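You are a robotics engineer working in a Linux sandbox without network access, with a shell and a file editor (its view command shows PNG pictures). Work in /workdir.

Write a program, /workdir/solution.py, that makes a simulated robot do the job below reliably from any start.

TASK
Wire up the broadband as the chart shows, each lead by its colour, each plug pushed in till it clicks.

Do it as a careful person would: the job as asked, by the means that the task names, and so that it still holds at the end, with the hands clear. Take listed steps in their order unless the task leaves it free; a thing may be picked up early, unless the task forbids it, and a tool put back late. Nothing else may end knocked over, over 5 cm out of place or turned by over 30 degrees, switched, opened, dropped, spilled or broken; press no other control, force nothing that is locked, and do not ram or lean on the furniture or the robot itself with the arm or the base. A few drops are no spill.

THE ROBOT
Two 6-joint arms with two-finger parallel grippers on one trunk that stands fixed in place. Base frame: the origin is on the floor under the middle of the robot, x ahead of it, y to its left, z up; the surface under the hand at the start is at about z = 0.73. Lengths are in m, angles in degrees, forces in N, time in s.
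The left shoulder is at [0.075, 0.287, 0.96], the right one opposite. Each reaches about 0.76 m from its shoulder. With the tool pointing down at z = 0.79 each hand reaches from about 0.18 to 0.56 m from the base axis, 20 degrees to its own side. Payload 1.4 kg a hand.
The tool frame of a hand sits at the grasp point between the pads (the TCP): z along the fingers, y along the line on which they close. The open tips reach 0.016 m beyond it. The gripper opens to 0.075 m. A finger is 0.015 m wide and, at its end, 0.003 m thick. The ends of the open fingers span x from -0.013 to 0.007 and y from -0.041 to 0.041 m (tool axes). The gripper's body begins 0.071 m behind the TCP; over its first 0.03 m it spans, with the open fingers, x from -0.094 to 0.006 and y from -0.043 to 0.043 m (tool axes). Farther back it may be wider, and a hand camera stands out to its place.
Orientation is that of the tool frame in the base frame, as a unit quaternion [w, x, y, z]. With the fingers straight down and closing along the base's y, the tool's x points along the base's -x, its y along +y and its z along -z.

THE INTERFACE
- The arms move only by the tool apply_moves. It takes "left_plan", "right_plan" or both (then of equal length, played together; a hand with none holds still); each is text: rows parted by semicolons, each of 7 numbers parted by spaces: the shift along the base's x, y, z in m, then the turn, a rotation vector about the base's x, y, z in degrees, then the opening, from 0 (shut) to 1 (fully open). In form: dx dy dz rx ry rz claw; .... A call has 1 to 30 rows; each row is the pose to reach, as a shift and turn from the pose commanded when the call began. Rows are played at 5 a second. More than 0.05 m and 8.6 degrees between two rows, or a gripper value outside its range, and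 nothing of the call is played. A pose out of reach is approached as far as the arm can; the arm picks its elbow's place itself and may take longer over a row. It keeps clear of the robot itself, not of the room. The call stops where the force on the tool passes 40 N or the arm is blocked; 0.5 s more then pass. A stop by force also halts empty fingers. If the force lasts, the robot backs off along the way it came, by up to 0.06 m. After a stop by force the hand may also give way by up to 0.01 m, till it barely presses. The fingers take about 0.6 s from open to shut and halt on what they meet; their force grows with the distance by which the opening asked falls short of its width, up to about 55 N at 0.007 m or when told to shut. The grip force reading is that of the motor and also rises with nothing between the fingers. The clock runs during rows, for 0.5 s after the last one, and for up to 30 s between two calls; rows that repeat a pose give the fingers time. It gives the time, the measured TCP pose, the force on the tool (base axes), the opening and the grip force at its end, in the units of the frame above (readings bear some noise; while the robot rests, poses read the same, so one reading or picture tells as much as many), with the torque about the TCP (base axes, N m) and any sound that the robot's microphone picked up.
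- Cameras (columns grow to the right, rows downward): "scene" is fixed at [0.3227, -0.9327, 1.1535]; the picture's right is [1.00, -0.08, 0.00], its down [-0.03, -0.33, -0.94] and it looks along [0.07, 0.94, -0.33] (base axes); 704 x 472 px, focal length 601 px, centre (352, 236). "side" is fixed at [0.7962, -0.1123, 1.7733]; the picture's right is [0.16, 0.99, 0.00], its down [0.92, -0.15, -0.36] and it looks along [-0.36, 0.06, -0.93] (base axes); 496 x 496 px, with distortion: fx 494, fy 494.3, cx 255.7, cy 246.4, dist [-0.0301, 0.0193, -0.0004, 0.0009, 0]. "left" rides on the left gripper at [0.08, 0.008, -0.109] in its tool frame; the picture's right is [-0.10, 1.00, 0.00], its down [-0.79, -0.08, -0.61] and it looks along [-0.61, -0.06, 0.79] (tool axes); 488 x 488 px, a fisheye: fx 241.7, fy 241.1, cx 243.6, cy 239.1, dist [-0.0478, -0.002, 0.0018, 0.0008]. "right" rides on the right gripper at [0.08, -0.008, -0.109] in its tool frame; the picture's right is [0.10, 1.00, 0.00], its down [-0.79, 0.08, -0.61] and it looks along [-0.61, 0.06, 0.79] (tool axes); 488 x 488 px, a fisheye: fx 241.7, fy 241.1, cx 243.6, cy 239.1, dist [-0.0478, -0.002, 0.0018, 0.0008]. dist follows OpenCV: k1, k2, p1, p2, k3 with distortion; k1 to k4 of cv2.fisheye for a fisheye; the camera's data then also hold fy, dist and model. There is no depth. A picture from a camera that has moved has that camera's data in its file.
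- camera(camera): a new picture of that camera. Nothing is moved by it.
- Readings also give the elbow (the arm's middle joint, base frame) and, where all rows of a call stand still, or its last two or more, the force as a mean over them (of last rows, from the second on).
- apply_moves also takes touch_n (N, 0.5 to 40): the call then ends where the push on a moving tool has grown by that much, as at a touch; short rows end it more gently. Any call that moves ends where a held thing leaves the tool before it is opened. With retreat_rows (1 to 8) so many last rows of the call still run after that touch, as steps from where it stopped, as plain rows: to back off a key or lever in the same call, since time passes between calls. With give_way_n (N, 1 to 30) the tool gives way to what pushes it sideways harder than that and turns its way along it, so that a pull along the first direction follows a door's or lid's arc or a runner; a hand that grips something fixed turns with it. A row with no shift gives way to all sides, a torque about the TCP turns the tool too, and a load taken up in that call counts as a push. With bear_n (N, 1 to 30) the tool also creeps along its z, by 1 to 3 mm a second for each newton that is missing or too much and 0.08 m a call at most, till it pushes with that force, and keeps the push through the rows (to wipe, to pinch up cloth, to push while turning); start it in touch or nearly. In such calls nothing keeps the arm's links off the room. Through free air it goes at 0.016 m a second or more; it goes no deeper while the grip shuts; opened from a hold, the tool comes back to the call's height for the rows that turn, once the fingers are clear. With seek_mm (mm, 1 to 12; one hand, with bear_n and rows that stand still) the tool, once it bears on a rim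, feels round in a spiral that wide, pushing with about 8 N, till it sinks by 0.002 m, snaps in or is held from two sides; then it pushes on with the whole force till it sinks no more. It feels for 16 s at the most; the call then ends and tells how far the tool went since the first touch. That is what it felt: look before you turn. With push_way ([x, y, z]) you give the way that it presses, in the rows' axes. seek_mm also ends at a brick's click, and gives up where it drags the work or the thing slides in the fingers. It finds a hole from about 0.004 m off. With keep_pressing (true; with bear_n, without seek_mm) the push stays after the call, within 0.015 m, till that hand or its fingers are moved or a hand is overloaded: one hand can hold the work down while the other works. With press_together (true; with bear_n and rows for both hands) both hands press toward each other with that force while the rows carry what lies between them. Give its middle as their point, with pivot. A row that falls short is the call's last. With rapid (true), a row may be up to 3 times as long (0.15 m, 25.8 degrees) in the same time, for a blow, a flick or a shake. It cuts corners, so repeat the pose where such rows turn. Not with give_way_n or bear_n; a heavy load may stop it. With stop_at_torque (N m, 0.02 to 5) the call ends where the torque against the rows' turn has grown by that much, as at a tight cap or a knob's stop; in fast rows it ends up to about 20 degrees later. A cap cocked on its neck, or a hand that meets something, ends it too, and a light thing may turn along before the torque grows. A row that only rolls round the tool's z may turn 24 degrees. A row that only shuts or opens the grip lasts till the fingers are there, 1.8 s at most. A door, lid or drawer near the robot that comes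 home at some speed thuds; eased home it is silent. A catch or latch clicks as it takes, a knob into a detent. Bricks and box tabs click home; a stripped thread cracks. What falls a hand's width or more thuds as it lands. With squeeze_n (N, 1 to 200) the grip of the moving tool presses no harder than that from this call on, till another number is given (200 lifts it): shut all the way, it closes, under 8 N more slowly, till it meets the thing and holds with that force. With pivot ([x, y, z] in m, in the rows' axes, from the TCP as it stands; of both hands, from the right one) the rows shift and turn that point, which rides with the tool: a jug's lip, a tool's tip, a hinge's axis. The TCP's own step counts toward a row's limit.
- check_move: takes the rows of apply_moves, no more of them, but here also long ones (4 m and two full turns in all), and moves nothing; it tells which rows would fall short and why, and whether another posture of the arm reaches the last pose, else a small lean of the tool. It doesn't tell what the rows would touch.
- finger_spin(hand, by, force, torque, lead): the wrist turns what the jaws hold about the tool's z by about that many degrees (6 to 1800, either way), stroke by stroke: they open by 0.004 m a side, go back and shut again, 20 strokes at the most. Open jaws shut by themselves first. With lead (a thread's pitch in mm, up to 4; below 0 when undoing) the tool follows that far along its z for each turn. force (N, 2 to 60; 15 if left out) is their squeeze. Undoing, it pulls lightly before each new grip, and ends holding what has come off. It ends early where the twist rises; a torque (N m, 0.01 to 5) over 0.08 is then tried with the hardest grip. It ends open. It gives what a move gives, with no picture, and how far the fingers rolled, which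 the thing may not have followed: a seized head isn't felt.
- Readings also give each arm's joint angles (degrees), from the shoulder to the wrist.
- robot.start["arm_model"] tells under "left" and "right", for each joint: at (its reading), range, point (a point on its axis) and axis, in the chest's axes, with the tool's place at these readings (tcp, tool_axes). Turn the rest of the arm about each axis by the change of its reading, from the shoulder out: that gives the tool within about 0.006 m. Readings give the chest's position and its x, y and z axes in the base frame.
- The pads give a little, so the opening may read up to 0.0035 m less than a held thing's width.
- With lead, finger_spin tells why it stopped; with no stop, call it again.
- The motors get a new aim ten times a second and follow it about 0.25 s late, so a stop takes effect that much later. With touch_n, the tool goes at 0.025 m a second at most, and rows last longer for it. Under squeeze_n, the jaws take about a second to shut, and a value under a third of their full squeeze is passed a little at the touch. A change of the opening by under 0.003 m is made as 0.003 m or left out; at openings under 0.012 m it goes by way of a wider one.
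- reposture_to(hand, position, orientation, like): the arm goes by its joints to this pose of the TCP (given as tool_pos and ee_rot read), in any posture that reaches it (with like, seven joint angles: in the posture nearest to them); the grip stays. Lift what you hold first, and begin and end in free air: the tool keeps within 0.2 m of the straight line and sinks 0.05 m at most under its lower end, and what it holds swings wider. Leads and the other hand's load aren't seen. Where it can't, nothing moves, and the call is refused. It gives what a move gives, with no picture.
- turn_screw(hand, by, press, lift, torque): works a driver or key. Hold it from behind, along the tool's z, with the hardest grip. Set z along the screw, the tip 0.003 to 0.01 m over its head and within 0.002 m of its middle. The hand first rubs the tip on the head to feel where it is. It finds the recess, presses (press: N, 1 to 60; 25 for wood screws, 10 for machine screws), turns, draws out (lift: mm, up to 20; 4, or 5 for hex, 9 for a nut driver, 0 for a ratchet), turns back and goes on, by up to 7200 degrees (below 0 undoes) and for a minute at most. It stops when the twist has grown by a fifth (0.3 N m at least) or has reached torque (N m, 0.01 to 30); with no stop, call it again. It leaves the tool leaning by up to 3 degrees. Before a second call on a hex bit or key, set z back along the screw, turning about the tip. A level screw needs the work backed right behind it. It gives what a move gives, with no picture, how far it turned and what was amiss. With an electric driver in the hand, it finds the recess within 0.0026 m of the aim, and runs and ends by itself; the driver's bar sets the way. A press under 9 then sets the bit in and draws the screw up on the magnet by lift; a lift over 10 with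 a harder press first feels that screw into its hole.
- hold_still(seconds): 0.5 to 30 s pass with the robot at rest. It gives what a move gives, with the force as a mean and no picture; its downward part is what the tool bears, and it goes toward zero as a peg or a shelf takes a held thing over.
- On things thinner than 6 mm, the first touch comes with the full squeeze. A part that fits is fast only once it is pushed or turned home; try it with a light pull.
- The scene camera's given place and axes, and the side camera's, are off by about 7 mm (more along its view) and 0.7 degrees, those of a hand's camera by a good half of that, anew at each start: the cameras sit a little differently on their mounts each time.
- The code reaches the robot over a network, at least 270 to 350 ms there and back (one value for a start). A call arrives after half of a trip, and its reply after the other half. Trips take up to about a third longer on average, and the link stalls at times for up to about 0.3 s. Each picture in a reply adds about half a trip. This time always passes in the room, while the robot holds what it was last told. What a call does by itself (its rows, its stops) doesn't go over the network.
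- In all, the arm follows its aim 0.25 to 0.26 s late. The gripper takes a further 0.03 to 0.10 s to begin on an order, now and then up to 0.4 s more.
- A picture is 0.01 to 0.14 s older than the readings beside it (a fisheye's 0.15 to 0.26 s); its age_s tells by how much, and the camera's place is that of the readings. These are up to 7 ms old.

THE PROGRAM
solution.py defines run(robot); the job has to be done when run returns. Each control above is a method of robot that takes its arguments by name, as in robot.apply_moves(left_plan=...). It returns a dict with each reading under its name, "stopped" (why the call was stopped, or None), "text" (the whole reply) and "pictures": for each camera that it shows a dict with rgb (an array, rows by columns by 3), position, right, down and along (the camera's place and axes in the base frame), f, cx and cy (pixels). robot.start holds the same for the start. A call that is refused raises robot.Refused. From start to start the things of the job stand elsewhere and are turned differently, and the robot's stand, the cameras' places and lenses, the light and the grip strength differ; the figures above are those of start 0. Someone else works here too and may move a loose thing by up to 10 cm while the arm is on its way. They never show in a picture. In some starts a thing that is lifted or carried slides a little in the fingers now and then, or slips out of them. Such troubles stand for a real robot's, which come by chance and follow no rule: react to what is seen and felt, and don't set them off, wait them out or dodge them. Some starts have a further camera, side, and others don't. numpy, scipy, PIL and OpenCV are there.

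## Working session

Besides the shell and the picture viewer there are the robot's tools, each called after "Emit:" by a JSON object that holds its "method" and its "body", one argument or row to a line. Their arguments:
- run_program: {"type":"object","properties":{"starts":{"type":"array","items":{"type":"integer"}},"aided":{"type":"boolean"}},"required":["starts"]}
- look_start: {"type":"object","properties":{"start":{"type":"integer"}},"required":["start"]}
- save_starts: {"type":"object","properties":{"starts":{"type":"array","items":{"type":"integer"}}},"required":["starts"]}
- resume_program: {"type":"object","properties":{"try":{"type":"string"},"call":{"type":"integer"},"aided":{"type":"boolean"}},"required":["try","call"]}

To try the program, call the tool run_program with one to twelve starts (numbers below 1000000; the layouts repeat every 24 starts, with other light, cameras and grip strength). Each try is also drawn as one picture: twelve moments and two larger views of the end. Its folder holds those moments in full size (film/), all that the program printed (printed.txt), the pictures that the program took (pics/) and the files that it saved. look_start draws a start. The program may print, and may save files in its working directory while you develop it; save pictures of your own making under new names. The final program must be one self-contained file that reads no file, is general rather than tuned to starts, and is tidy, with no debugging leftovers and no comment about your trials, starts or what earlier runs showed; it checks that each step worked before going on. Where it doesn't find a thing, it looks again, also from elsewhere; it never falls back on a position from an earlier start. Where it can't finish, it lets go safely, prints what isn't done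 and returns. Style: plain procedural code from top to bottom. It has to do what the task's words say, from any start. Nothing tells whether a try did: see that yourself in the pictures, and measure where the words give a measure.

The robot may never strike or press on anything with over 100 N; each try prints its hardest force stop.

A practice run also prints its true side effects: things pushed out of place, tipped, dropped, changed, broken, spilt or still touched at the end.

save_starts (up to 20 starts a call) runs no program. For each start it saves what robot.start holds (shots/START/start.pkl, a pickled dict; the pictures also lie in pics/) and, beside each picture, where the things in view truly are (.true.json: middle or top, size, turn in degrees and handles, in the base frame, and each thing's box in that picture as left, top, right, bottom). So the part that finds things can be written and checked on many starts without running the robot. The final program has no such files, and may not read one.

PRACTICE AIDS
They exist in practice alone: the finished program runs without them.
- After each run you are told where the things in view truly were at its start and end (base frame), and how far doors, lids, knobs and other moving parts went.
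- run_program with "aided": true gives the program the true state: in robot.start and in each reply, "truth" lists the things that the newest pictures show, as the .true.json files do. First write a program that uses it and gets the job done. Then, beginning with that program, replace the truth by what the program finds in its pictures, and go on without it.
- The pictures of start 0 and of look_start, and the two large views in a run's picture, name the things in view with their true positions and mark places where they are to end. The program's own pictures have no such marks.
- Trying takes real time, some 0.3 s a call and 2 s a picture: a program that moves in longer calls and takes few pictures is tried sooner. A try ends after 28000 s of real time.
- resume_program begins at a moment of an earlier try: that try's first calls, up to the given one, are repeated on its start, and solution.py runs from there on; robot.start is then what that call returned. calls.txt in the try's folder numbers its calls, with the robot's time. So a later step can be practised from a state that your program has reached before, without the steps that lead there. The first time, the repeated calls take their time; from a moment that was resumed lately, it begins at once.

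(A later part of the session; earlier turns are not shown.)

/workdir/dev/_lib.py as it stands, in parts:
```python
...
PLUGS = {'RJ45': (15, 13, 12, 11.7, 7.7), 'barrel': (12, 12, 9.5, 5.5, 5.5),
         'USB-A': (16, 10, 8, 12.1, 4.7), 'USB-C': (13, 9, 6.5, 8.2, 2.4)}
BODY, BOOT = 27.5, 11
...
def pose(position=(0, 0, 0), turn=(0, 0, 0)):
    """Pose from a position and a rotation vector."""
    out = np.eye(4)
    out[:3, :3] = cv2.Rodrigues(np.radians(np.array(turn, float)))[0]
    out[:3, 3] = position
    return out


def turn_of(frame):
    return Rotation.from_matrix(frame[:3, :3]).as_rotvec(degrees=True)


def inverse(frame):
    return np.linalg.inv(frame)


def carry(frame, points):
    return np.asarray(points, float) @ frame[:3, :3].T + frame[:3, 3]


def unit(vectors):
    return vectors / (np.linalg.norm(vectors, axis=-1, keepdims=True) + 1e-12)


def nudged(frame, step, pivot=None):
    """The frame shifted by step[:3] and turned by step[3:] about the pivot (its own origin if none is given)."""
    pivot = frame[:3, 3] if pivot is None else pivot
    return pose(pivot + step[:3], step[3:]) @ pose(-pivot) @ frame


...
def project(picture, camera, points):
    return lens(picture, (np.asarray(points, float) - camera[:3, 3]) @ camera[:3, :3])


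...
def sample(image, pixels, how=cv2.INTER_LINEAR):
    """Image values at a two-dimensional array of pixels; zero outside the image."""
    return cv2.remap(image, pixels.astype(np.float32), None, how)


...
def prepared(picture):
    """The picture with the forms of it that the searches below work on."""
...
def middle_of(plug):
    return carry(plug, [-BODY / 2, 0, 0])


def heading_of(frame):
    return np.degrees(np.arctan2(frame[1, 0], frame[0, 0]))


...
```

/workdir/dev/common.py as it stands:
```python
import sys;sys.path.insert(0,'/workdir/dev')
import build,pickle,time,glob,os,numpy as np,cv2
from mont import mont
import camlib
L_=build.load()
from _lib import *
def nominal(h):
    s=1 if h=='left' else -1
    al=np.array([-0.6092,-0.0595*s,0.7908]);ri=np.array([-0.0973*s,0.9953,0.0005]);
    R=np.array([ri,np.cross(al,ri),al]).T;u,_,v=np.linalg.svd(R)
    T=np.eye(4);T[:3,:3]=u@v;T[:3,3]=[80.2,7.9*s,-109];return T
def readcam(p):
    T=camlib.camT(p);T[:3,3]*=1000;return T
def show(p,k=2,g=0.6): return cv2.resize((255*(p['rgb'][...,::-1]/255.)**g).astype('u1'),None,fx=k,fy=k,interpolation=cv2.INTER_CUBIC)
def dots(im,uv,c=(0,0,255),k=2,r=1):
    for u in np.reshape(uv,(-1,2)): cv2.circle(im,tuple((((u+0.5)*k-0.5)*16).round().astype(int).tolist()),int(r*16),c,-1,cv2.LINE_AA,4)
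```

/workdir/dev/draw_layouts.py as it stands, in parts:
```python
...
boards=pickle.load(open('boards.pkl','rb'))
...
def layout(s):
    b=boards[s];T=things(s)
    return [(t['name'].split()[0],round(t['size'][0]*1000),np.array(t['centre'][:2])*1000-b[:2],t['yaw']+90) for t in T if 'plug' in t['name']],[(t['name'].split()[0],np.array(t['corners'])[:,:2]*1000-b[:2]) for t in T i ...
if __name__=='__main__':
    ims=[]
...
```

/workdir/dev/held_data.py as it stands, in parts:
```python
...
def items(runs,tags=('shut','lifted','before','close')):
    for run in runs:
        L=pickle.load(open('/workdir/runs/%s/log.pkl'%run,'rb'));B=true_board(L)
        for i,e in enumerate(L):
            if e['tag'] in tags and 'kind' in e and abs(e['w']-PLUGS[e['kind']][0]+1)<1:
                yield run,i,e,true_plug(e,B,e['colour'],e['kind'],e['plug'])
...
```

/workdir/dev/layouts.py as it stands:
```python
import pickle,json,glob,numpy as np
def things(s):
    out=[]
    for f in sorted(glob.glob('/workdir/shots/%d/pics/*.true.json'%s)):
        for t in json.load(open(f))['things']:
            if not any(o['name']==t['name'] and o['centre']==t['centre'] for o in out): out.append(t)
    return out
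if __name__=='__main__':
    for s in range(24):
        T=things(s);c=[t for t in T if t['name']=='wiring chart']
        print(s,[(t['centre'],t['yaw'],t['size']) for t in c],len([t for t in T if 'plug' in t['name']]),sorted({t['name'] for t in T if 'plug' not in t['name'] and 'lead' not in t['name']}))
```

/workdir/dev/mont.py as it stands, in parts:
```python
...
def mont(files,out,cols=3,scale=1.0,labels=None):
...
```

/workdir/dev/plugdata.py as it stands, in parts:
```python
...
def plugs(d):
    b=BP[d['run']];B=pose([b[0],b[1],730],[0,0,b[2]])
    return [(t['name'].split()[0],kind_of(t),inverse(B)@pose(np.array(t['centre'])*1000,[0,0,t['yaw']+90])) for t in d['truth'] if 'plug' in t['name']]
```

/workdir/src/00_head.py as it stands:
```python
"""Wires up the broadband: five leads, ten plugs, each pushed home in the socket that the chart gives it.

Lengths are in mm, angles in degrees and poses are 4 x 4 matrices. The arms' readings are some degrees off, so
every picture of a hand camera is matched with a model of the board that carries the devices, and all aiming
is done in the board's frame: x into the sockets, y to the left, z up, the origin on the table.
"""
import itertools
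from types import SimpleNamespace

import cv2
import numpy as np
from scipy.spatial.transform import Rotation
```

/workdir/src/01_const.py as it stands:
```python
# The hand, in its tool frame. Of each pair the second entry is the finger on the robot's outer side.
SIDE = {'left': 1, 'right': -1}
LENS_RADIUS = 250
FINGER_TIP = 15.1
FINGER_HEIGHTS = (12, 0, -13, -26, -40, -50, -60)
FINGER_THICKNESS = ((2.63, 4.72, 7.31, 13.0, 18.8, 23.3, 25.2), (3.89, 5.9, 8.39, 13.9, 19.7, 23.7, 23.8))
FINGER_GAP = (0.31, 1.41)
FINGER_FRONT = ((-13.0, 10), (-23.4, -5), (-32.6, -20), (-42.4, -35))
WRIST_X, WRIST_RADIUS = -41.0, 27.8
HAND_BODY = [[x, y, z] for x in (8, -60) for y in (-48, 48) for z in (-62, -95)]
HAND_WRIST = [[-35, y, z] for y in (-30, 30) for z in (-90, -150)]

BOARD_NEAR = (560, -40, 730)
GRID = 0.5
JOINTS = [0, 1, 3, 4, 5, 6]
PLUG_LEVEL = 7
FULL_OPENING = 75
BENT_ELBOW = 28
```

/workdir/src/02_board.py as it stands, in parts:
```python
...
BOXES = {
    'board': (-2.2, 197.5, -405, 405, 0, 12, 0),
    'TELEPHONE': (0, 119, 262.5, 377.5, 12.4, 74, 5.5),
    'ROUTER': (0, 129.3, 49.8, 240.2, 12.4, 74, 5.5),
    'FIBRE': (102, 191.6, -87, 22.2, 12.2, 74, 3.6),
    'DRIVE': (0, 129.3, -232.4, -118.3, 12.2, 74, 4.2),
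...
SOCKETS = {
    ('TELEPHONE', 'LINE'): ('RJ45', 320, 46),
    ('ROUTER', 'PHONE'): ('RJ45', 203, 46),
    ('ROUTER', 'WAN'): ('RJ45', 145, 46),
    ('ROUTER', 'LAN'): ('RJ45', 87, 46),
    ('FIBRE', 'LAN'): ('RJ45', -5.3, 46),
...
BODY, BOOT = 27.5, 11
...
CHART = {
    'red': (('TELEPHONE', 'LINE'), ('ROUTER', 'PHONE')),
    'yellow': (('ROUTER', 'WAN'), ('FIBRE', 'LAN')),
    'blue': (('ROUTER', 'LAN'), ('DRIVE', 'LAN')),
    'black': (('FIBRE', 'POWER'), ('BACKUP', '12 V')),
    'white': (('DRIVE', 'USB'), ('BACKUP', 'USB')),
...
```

View /workdir/view/a.png

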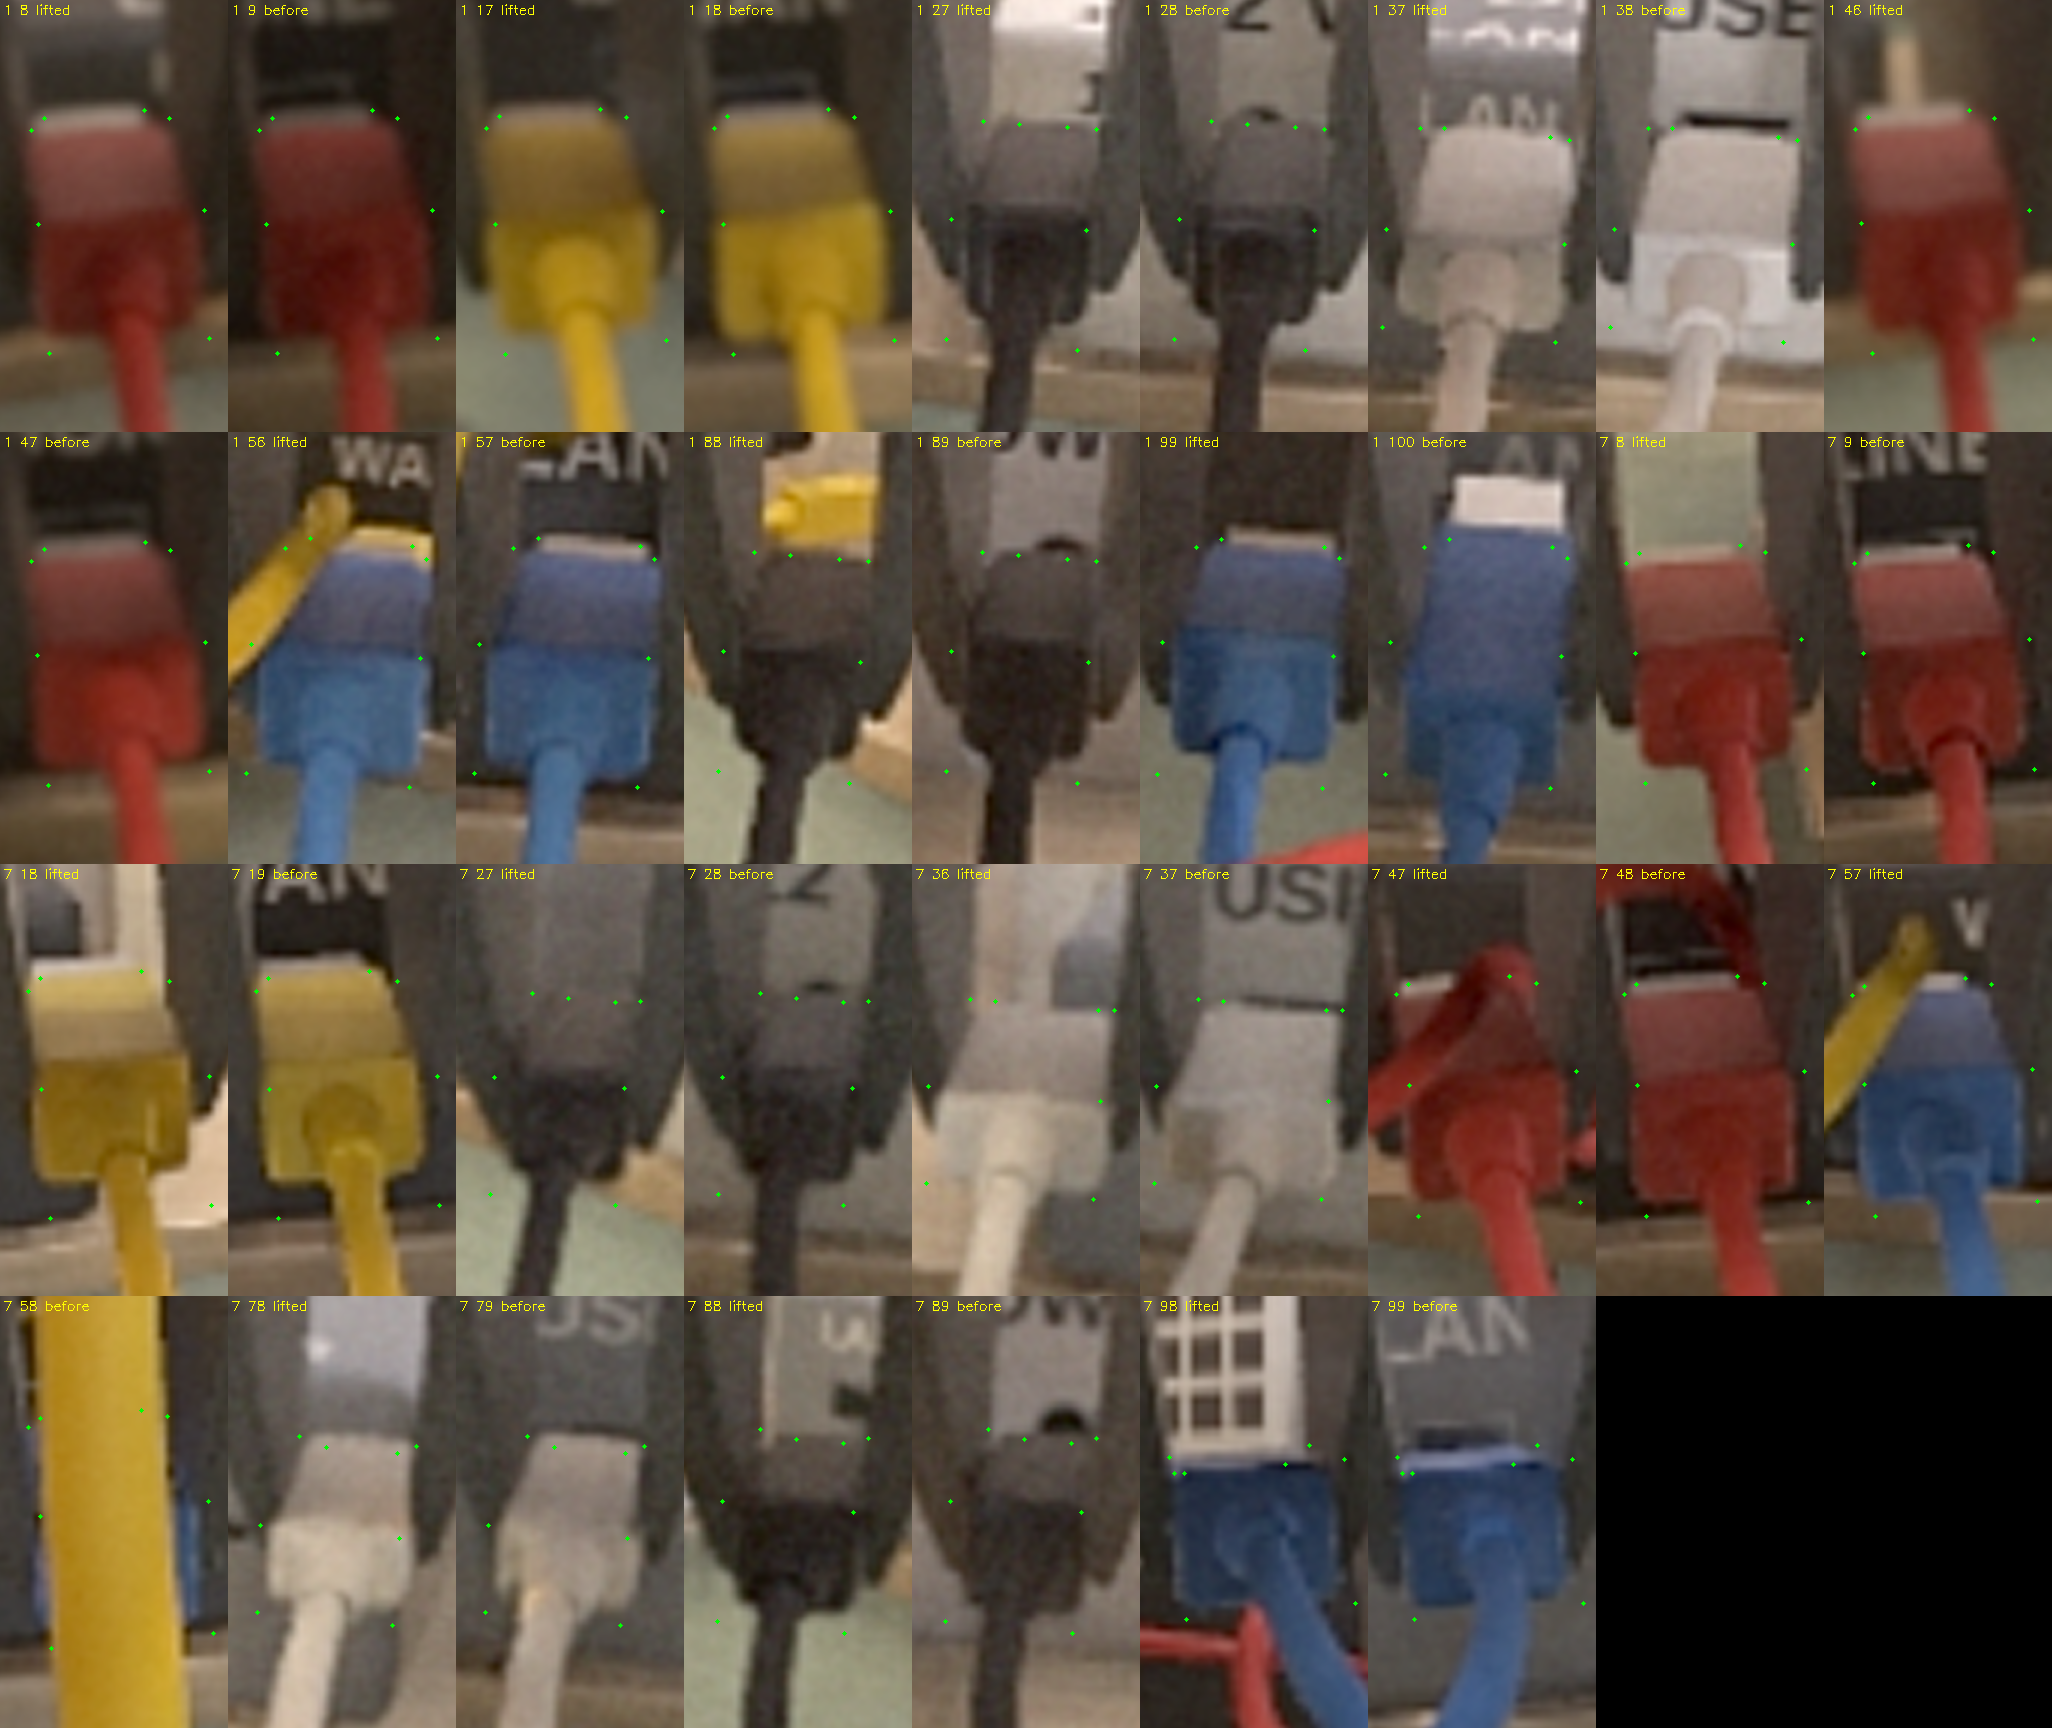

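```bash
cd /workdir && cat > src/55_held.py <<'E'


# ---------------------------------------------------------------- a plug seen from behind

def cross_edges(view, kind, plug):
    """Seen from behind, a plug's cross edges lie at angles about its y axis through the camera. Gives the camera's
    place in the plug's frame, angles, and at each how plain an edge there is over the middle and beside the boot."""
    width, height = PLUGS[kind][:2]
    camera = inverse(plug) @ view['camera']
    eye = camera[:3, 3]
    corners = np.array([[-BODY, height / 2], [0, height / 2 + 1]]) - eye[::2]
    rear, front = np.arctan2(corners[:, 1], corners[:, 0])
    angles = np.arange(rear - 0.3, front + 0.2, 0.0008)
    reach = np.interp(angles, [rear, max(front, rear + 0.01)], np.linalg.norm(corners, axis=1))
    plainness = []
    for across in (np.linspace(-1, 1, 9) * (width / 2 - 2.5), np.outer([-1, 1], np.linspace(3.9, width / 2 - 1.2, 4)).ravel()):
        points = np.stack(np.broadcast_arrays((eye[0] + reach * np.cos(angles))[:, None], across,
                                              (eye[2] + reach * np.sin(angles))[:, None]), -1)
        strip = np.sqrt(np.abs(sample(view['picture']['colour'], project(view['picture'], camera, points), cv2.INTER_CUBIC)) + 5)
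        steps = np.gradient(gaussian_filter1d(strip, 4, axis=0), axis=0) * 10
        step = (np.median(steps, 1) + steps.mean(1)) / 2
        size = np.sqrt(step.mean(1) ** 2 + 4 * step.var(1))
        plainness.append(np.log1p(size / 0.15))
    return eye, angles, *plainness


def fit_from_behind(view, kind, plug, steps, spread):
    """The likeliest of the given steps (ahead, up, nose down) of a plug about its middle, and how well it fits."""
    width, height, length, _, nose_height = PLUGS[kind]
    eye, angles, middle, sides = cross_edges(view, kind, plug)
    ahead, up, turn = steps.T[..., None] * [[[1]], [[1]], [[np.pi / 180]]]

    def angle_of(x, z):
        x = np.array(x, float) + BODY / 2
        return np.arctan2(up - x * np.sin(turn) + z * np.cos(turn) - eye[2], ahead - BODY / 2 + x * np.cos(turn) + z * np.sin(turn) - eye[0])

    top = height / 2 - ROUNDING
    nose, front, rear, bottom = angle_of([length, -ROUNDING, ROUNDING - BODY, ROUNDING - BODY], np.array([nose_height / 2, top, top, -top])).T
    shown = np.clip((front - rear) / 0.02, 0, 1)
    score = (np.interp(np.maximum(front, rear), angles, middle) + np.interp(bottom, angles, sides)
             + shown * (np.interp(rear, angles, middle) - 0.7)
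             + 0.5 * np.clip((nose - np.maximum(front, rear)) / 0.012, 0, 1) * (np.interp(nose, angles, middle) - 1.2))
    for low, high, plainness, weight in ((rear, front, middle, np.clip((front - rear) / 0.02 - 1, 0, 1)), (bottom, rear, sides, 0.6)):
        inside = np.interp(np.linspace(low + 0.014, high - 0.014, 12), angles, plainness)
        score -= weight * (inside.max(0) + inside.mean(0) - 1) / 2
    best = np.argmax(score - 0.4 * np.log1p(np.square(steps / spread).sum(1)))
    return plug @ nudged(np.eye(4), np.array([steps[best, 0], 0, steps[best, 1], 0, steps[best, 2], 0]), np.array([-BODY / 2, 0, 0])), score[best]


def fit_held(view, kind, plug, spread=(2, 0.7, 2)):
    """Where a plug sits between the fingers, from where it was thought to sit, and how well that fits."""
    grid = np.stack(np.meshgrid(np.arange(-6, 6.1, 1), np.arange(-6, 6.1, 0.2), np.arange(-30, 30.1, 1)), -1)
    return fit_from_behind(view, kind, plug, grid.reshape(-1, 3), spread)
E
sed -i 's/^from scipy.spatial.transform import Rotation/from scipy.ndimage import gaussian_filter1d\nfrom scipy.spatial.transform import Rotation/' src/00_head.py
echo "ROUNDING = 0.4" >> src/01_const.py
cat > dev/t_held.py <<'E'
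from held_data import *
rng=np.random.default_rng(0);ims=[];lab=[];R={}
for run,i,e,tp in items(sys.argv[1:] or ['011_start1','011_start7'],('lifted','before')):
    v={'picture':prepared(e['pic']),'camera':e['T']};k=e['kind'];t0=time.time()
    P,s=fit_held(v,k,e['plug']);dt=time.time()-t0
    def err(P):
        n=PLUGS[k][2];a=inverse(tp)@P;eye=(inverse(tp)@e['T'])[:3,3];nose=carry(a,[n,0,0])
        return np.array([a[0,3],nose[2],eye[2]+(nose[2]-eye[2])*(n-eye[0])/(nose[0]-eye[0]),turn_of(a)[1]])
    out=[]
    for _ in range(4):
        st=np.array([rng.uniform(-2,2),0,rng.uniform(-3,3),0,rng.uniform(-15,15),0]);Q,s2=fit_held(v,k,e['plug']@nudged(np.eye(4),st,np.array([-14,0,0])));out.append(np.round(err(Q)[2:]-err(P)[2:],1))
    print(run[-1],i,e['tag'][:3],k,'prior',err(e['plug']),'fit',err(P),'%.1f'%s,*out)
    R.setdefault(k,[]).append(err(P))
    p=e['pic'];w,h,n,nw,nh=PLUGS[k];z=6
    c=project(p,e['T'],carry(e['plug'],[[-14,0,0]]))[0];A=np.array([[-z,0,z*(19+c[0])],[0,-z,z*(38+c[1])]])
    im=cv2.warpAffine((255*(p['rgb'][...,::-1]/255.)**0.7).astype('u1'),A,(38*z,72*z),flags=cv2.INTER_CUBIC)
    pts=[[x,y,zz] for x,zz,ww in ((n,nh/2,nw),(0,h/2,w),(-BODY,h/2,w),(-BODY,-h/2,w)) for y in (-ww/2,ww/2)]
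    for u in project(p,e['T'],carry(P,pts)): cv2.circle(im,tuple((A@[*u,1]).round().astype(int).tolist()),2,(0,255,0),-1)
    ims.append(im);lab.append('%s %d %s'%(run[-1],i,e['tag']))
for k in R: print(k,np.median(R[k],0),np.std(R[k],0))
print(dt);mont(ims[:36],'/workdir/view/a.png',9,1,lab)
E
cd dev && python t_held.py
```

```text
1 8 lif RJ45 prior [-0.85  0.52  0.22  0.89] fit [0.15 0.71 0.76 0.89] 6.0 [ 0.1 -0.8] [-0.3  0.4] [-0.5  1.3] [-0.3  0.1]
1 9 bef RJ45 prior [-1.16  0.7   0.3  -0.06] fit [-0.16  0.9   0.85 -0.06] 5.2 [-0.6  0.9] [-0.1  1.2] [ 0.2 -0.2] [-1.6  3.4]
1 17 lif RJ45 prior [-0.54 -0.52 -0.71 -0.6 ] fit [ 1.46 -0.3   0.18 -0.6 ] 5.3 [ 0.3 -1.1] [-0.7  1.5] [ 0.1 -0.9] [ 1.  -1.7]
1 18 bef RJ45 prior [ 0.11 -0.53 -0.49 -0.4 ] fit [ 1.11 -0.12  0.25 -0.4 ] 5.7 [ 0.6 -1. ] [ 0.8 -1.3] [ 0.6 -1.3] [ 0.4 -1.3]
1 27 lif barrel prior [-2.45 -0.39 -1.26 -0.15] fit [ 0.54 -0.39 -0.2   0.85] 6.1 [-0.6  1.6] [-0.3  0.8] [ 0.1 -0.5] [ 0.1 -0.4]
1 28 bef barrel prior [-2.98  0.37 -0.71  0.13] fit [-0.97  2.17  1.83 -0.87] 6.0 [ 0.1 -0.3] [0.  0.2] [ 0.2 -0. ] [-0.1  0.8]
1 37 lif USB-A prior [-5.37  0.82 -1.4   2.  ] fit [-4.35  1.36 -0.41  1.  ] 5.9 [-0.  1.] [-0.1  0.9] [-0.1  0.7] [-0.   0.6]
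1 38 bef USB-A prior [-4.87  1.14 -0.87  2.07] fit [-2.87  1.45  0.29  1.07] 5.8 [-0.4 15.3] [ 1.  -3.1] [-0.5 15.4] [-0.7 15.7]
1 46 lif RJ45 prior [-2.31 -0.28 -1.05 -0.34] fit [-0.32 -0.51 -0.62  0.66] 5.7 [ 0.1 -0.3] [ 0.5 -1. ] [ 0.5 -1. ] [ 0.4 -1.1]
1 47 bef RJ45 prior [-1.94  0.17 -0.5   0.13] fit [-0.94  0.37  0.05  0.13] 5.4 [-0.4  1.4] [ 4.8 -8.5] [ 0.1 -0.1] [ 4.6 -8. ]
1 56 lif RJ45 prior [-0.63 -0.33 -0.56  0.26] fit [ 0.37  0.96  1.09 -1.74] 6.3 [ 0.3 -1. ] [ 0.2 -0.7] [ 0.3 -1.3] [-2.   3.6]
1 57 bef RJ45 prior [-0.27 -0.73 -0.82  0.01] fit [ 0.73 -0.73 -0.47  0.01] 6.5 [ 0.5 -1.3] [-0.2  0.8] [ 0.1 -0.4] [ 0.2 -0.6]
1 88 lif barrel prior [-1.99  0.22 -0.48 -0.35] fit [ 1.01  0.84  1.18 -1.35] 6.7 [ 0.7 -1.7] [ 0.3 -1.1] [ 0.8 -1.6] [ 0.2 -0.9]
1 89 bef barrel prior [-1.47 -0.16 -0.69 -0.08] fit [ 0.52  2.05  2.23 -2.08] 6.5 [ 0.1 -0.1] [ 0.1 -0.1] [-0.2  1.3] [-0.1  0.9]
1 99 lif RJ45 prior [-2.66 -0.34 -1.24 -0.4 ] fit [ 0.34 -0.12 -0.01 -0.4 ] 6.5 [ 0.3 -0.7] [ 0.1 -0.5] [-0.2  1. ] [-0.4  1.4]
1 100 bef RJ45 prior [ -4.82  -6.5  -10.77  18.97] fit [ 1.21 -1.65 -0.8   0.97] 6.5 [-0.2  0.2] [-0.4  2. ] [-1.5 24.8] [ 0.3 -1.2]
7 8 lif RJ45 prior [-3.53  0.43 -0.75  0.34] fit [-2.54  0.18 -0.67  1.34] 6.7 [-0.4  0.5] [-0.3  0.2] [ 0.3 -0.4] [-0.6  0.9]
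7 9 bef RJ45 prior [-4.08  0.66 -0.75  0.96] fit [-3.09  0.64 -0.42  0.96] 6.3 [-0.3  0.9] [-0.5  1.3] [ 1.8 -2.1] [ 0.1 -0.1]
7 18 lif RJ45 prior [-5.33  0.05 -1.8  -0.21] fit [-1.33  0.87  0.42 -0.21] 5.9 [-7.3 11.4] [ 0.2 -0.2] [-7.4 11.1] [ 0.1 -0.1]
7 19 bef RJ45 prior [-5.49  0.08 -1.83 -0.15] fit [-1.49  1.29  0.8  -0.15] 6.3 [-0.   0.3] [ 0.1 -0.3] [ 0.4 -0.1] [-0.   0.7]
7 27 lif barrel prior [-1.83 -0.28 -0.89  0.52] fit [0.17 0.5  0.56 0.52] 4.2 [-7.6 12. ] [-0.2  1.1] [  7.8 -13. ] [ 0.  -0.2]
7 28 bef barrel prior [-1.07  0.16 -0.19  0.1 ] fit [-0.07  2.36  2.34 -0.9 ] 5.7 [ 0.2 -0.4] [ 0.3 -0.4] [ 0.1 -0. ] [ 0.2 -0.2]
7 36 lif USB-A prior [-0.56  0.63  0.44 -0.21] fit [-0.56  0.83  0.64 -0.21] 5.2 [-0.3  0.2] [ 0.3 -1. ] [-0.1  0.2] [-0.1  0.5]
7 37 bef USB-A prior [0.32 0.56 0.66 0.03] fit [ 0.31  0.92  1.02 -1.97] 4.6 [-0.8 15.4] [-0.1 -0.4] [-0.5 14.9] [-0.2  0. ]
7 47 lif RJ45 prior [-2.81  0.83 -0.14  0.8 ] fit [-1.81  0.76  0.14  1.8 ] 4.5 [ 0.4 -1.3] [ 0.1 -0.1] [ 0.2 -0.3] [-0.2  0.7]
7 48 bef RJ45 prior [-2.42  0.94  0.15 -0.06] fit [-1.42  1.14  0.69 -0.06] 6.4 [0.1 0.2] [-0.2  0.8] [-0.3  0.9] [ 0.1 -0.2]
7 57 lif RJ45 prior [-2.34 -0.14 -0.9   0.2 ] fit [-0.34  0.9   0.8  -0.8 ] 5.6 [-2.7  3.7] [-0.1  0.4] [-0.1  0.9] [-0.1  0.6]
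7 58 bef RJ45 prior [-1.9  -0.03 -0.64  0.09] fit [-0.9  -0.28 -0.57  1.09] 1.6 [ 4.5 -8.7] [ 2.9 -5.1] [-1.3  1.4] [-7.1 10.5]
7 78 lif USB-C prior [-0.03 -1.06 -1.07 -0.04] fit [ 1.97 -0.66  0.01 -0.04] 6.1 [ 0.1 -0.3] [ 0.1 -0.6] [-0.4  1.3] [-0.   0.2]
7 79 bef USB-C prior [ 0.06 -0.41 -0.39  0.28] fit [ 2.06 -0.02  0.69  0.28] 5.6 [-0.2  0.7] [-0.3  0.9] [ 0.  -0.5] [ 0.3 -0.8]
7 88 lif barrel prior [-3.31  0.44 -0.47 -0.25] fit [-1.32  0.24 -0.12  0.75] 6.1 [ 0.4 -0.7] [ 0.1 -0.5] [-0.1  0.3] [ 0.1 -0.2]
7 89 bef barrel prior [-2.25  0.91  0.28  0.15] fit [-0.25  1.31  1.24  0.15] 5.0 [ 2.6 -3.7] [-0.4  0.6] [ 3.  -4.8] [ 3.4 -5.1]
7 98 lif RJ45 prior [-4.17  0.13 -0.25  0.07] fit [-4.17  0.98  0.63 -0.93] 6.4 [ 2.4 -2.3] [ 2.5 -2.6] [ 0.2 -0.3] [ 2.9 -3.6]
7 99 bef RJ45 prior [-3.32  0.46  0.16  0.14] fit [-2.32  1.31  1.11 -0.86] 7.1 [ 0.6 -1.2] [ 0.5 -0.9] [ 0.7 -1.3] [ 0.2 -0.1]
RJ45 [-0.62  0.68  0.21 -0.06] [1.48 0.76 0.61 0.87]
barrel [ 0.05  1.07  1.21 -0.36] [0.74 0.94 0.92 1.01]
USB-A [-1.71  1.14  0.46  0.4 ] [1.84 0.27 0.53 1.23]
USB-C [ 2.02 -0.34  0.35  0.12] [0.05 0.32 0.34 0.16]
0.022458314895629883
```

```bash
cd /workdir && cat > src/70_order.py <<'E'


# ---------------------------------------------------------------- the order of the work

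def socket_pose(socket):
    """The pose of a plug that is home in the socket."""
    return pose((BOXES[socket[0]][0] - SEAT, *SOCKETS[socket][1:]))


def boot_of(plug):
    return carry(plug, [-BODY - BOOT, 0, 0])[:2]


def cord_between(plug, other):
    """The likely line of a cord, seen from above, from one of its plugs to the other."""
    part = np.linspace(0, 1, 21)[:, None]
    for reach in range(10, 300, 10):
        line = ((1 - part) ** 2 * ((1 + 2 * part) * boot_of(plug) - 3 * part * reach * plug[:2, 0])
                + part ** 2 * ((3 - 2 * part) * boot_of(other) - 3 * (1 - part) * reach * other[:2, 0]))
        if np.linalg.norm(np.diff(line, axis=0), axis=1).sum() > CORD:
            break
    return np.r_[[plug[:2, 3]], line, [other[:2, 3]]]


def towed(plug, other):
    """Where a lying plug comes to rest when its lead's other plug is taken to the given pose."""
    span = boot_of(plug) - boot_of(other)
    excess = np.linalg.norm(span) - CORD_SPAN
    if excess <= 0:
        return plug
    turn = (np.degrees(np.arctan2(span[1], span[0])) - heading_of(plug) + 180) % 360 - 180
    return nudged(plug, np.r_[-excess * unit(span), 0, 0, 0, turn * min(excess / 80, 0.8)], np.r_[boot_of(plug), 0])


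def distance_to(line, point):
    legs = np.diff(line, axis=0)
    part = np.clip(((point - line[:-1]) * legs).sum(1) / ((legs * legs).sum(1) + 1e-9), 0, 1)
    return np.linalg.norm(line[:-1] + part[:, None] * legs - point, axis=1).min()


def crossed_legs(line, other):
    """Which legs of the other line the line crosses."""
    def left_of(a, b):
        legs, to = np.diff(a, axis=0)[:, None], b[None] - a[:-1, None]
        return legs[..., 0] * to[..., 1] > legs[..., 1] * to[..., 0]

    return (np.diff(left_of(line, other), axis=1) & np.diff(left_of(other, line), axis=1).T).any(0)


def hindrance(plug, own_cord, socket, cord, moved):
    """How much another cord is in a plug's way: by lying at it, or over its cord so that the two would hook.
    Moved tells for each end of that cord whether it has been laid anew, and so lies on top."""
    doubt = 22 if any(moved) else 8
    on_top = np.where(np.repeat(moved, (len(cord) - 1) // 2), 1.0, 0.4)
    way = np.array([middle_of(plug)[:2], boot_of(socket_pose(socket)) + [10, 0]])
    costs = []
    for offset in np.array([[0, 0], [1, 0], [-1, 0], [0, 1], [0, -1]]) * doubt:
        over = (crossed_legs(own_cord, cord + offset) * on_top).max()
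        hooks = crossed_legs(way, cord + offset).sum() % 2 or crossed_legs(way, cord + offset).any() * 0.3
        costs.append(3 * np.exp(-(distance_to(cord + offset, way[0]) / 20) ** 2) + over * (3 * hooks + (0.4 if all(moved) else 1)))
    return np.mean(costs)


def best_order(plugs, seated, setbacks):
    """The order for the loose plugs in which cords lie least over them, hook least and drag least."""
    @functools.cache
    def lead(socket, home, mate_home):
        ends = []
        for end, done, mate_done in ((socket, home, mate_home), (MATE[socket], mate_home, home)):
            place = socket_pose(end) if done or end not in plugs else plugs[end]
            ends.append(towed(place, socket_pose(MATE[end])) if mate_done and not done and MATE[end] not in seated else place)
        return *ends, cord_between(*ends)

    @functools.cache
    def between(socket, mate_home, other, moved):
        plug, _, own_cord = lead(socket, False, mate_home)
        return hindrance(plug, own_cord[:15 if mate_home else 20], socket, lead(other, *moved)[2], moved)

    @functools.cache
    def first_end(socket):
        goal, mate, _ = lead(socket, True, False)
        gap = (goal[1, 3] - mate[1, 3]) * np.sign(plugs[socket][1, 3] - mate[1, 3])
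        return np.linalg.norm(boot_of(mate) - boot_of(lead(socket, False, False)[1])) / 50 + 5 * np.clip((50 - gap) / 70, 0, 1)

    @functools.cache
    def rest(done):
        options = []
        for socket in sorted(set(plugs) - done):
            cost = setbacks[socket] * 0.6 ** (len(done) - len(seated)) + (0 if MATE[socket] in done else first_end(socket))
            cost += sum(between(socket, MATE[socket] in done, a, (a in done, b in done))
                        for a, b in CHART.values() if socket not in (a, b))
            later, order = rest(done | {socket})
            change = 0.15 * bool(order and (SOCKETS[order[0]][1] > 0) != (SOCKETS[socket][1] > 0))
            options.append((cost + later + change, (socket, *order)))
        return min(options, default=(0, ()))

    return rest(frozenset(seated))
E
cat >> src/02_board.py <<'E'
COLOUR = {socket: colour for colour, ends in CHART.items() for socket in ends}
MATE = {socket: mate for a, b in CHART.values() for socket, mate in ((a, b), (b, a))}
SEAT = 0.8
CORD, CORD_SPAN = 385, 290
E
sed -i 's/^import itertools/import collections\nimport functools\nimport itertools/' src/00_head.py
cat > dev/t_order.py <<'E'
from draw_layouts import *
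import collections
def plugs_of(s):
    pl,_=layout(s);out={}
    for c,ends in CHART.items():
        two=sorted([p for p in pl if p[0]==c],key=lambda p:-p[2][1])
        if c=='white': two=sorted(two,key=lambda p:p[1])
        for e,p in zip(ends,two):
            k=SOCKETS[e][0];x=p[2]+[50*(boards[s][0]>600),0];out[e]=pose((*x,6),(0,0,p[3]))@pose((13,0,0))
    return out
if __name__=='__main__':
  for s in range(24):
    t=time.time();c,o=best_order(plugs_of(s),set(),collections.Counter())
    print(s,'%.1f'%c,' '.join(COLOUR[e][:3]+'LR'[CHART[COLOUR[e]].index(e)] for e in o),'%.2fs'%(time.time()-t))
E
cd dev && python t_order.py
```

```text
0 10.7 redR redL yelL whiL blaR blaL whiR bluR yelR bluL 0.21s
1 7.8 whiL whiR blaR blaL bluR bluL redR redL yelL yelR 0.21s
2 6.0 blaL blaR whiL whiR bluR bluL redR redL yelL yelR 0.21s
3 10.0 blaR whiL whiR blaL bluR bluL redR redL yelL yelR 0.21s
4 5.4 redR yelL whiL blaR yelR blaL whiR bluR redL bluL 0.20s
5 6.1 redR redL yelL bluL yelR whiL blaR blaL whiR bluR 0.21s
6 12.7 whiL blaR whiR bluR bluL redR redL yelL yelR blaL 0.21s
7 11.9 whiL blaR blaL whiR bluR bluL redR redL yelL yelR 0.21s
8 7.6 whiL blaL blaR whiR yelR redR yelL redL bluL bluR 0.21s
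9 10.8 yelR yelL bluL whiL blaR blaL whiR bluR redR redL 0.21s
10 7.4 yelL bluL yelR whiL blaR whiR blaL bluR redR redL 0.21s
11 8.7 yelR blaL blaR whiL whiR bluR yelL bluL redR redL 0.22s
12 6.7 bluL redR redL yelL yelR whiL blaL whiR blaR bluR 0.21s
13 14.7 yelL bluL whiL blaL blaR whiR bluR yelR redR redL 0.21s
14 10.9 whiL blaL blaR whiR bluR bluL redR redL yelL yelR 0.22s
15 14.0 whiL blaL blaR whiR bluR bluL redR redL yelL yelR 0.22s
16 6.0 redR redL yelL yelR whiL blaR whiR blaL bluR bluL 0.22s
17 9.6 redR redL blaL blaR whiL whiR yelR bluR bluL yelL 0.21s
18 8.0 whiL blaL blaR whiR bluR bluL redR redL yelL yelR 0.22s
19 8.3 redR yelL yelR redL bluL blaL blaR whiL whiR bluR 0.22s
20 4.8 whiL blaL blaR whiR yelR bluL redR redL yelL bluR 0.22s
21 10.5 blaL blaR whiL whiR bluL redR redL yelL bluR yelR 0.22s
22 10.6 whiL blaL blaR whiR bluR bluL redR redL yelL yelR 0.21s
23 14.6 redR redL whiL blaR whiR bluR bluL yelL yelR blaL 0.20s
```

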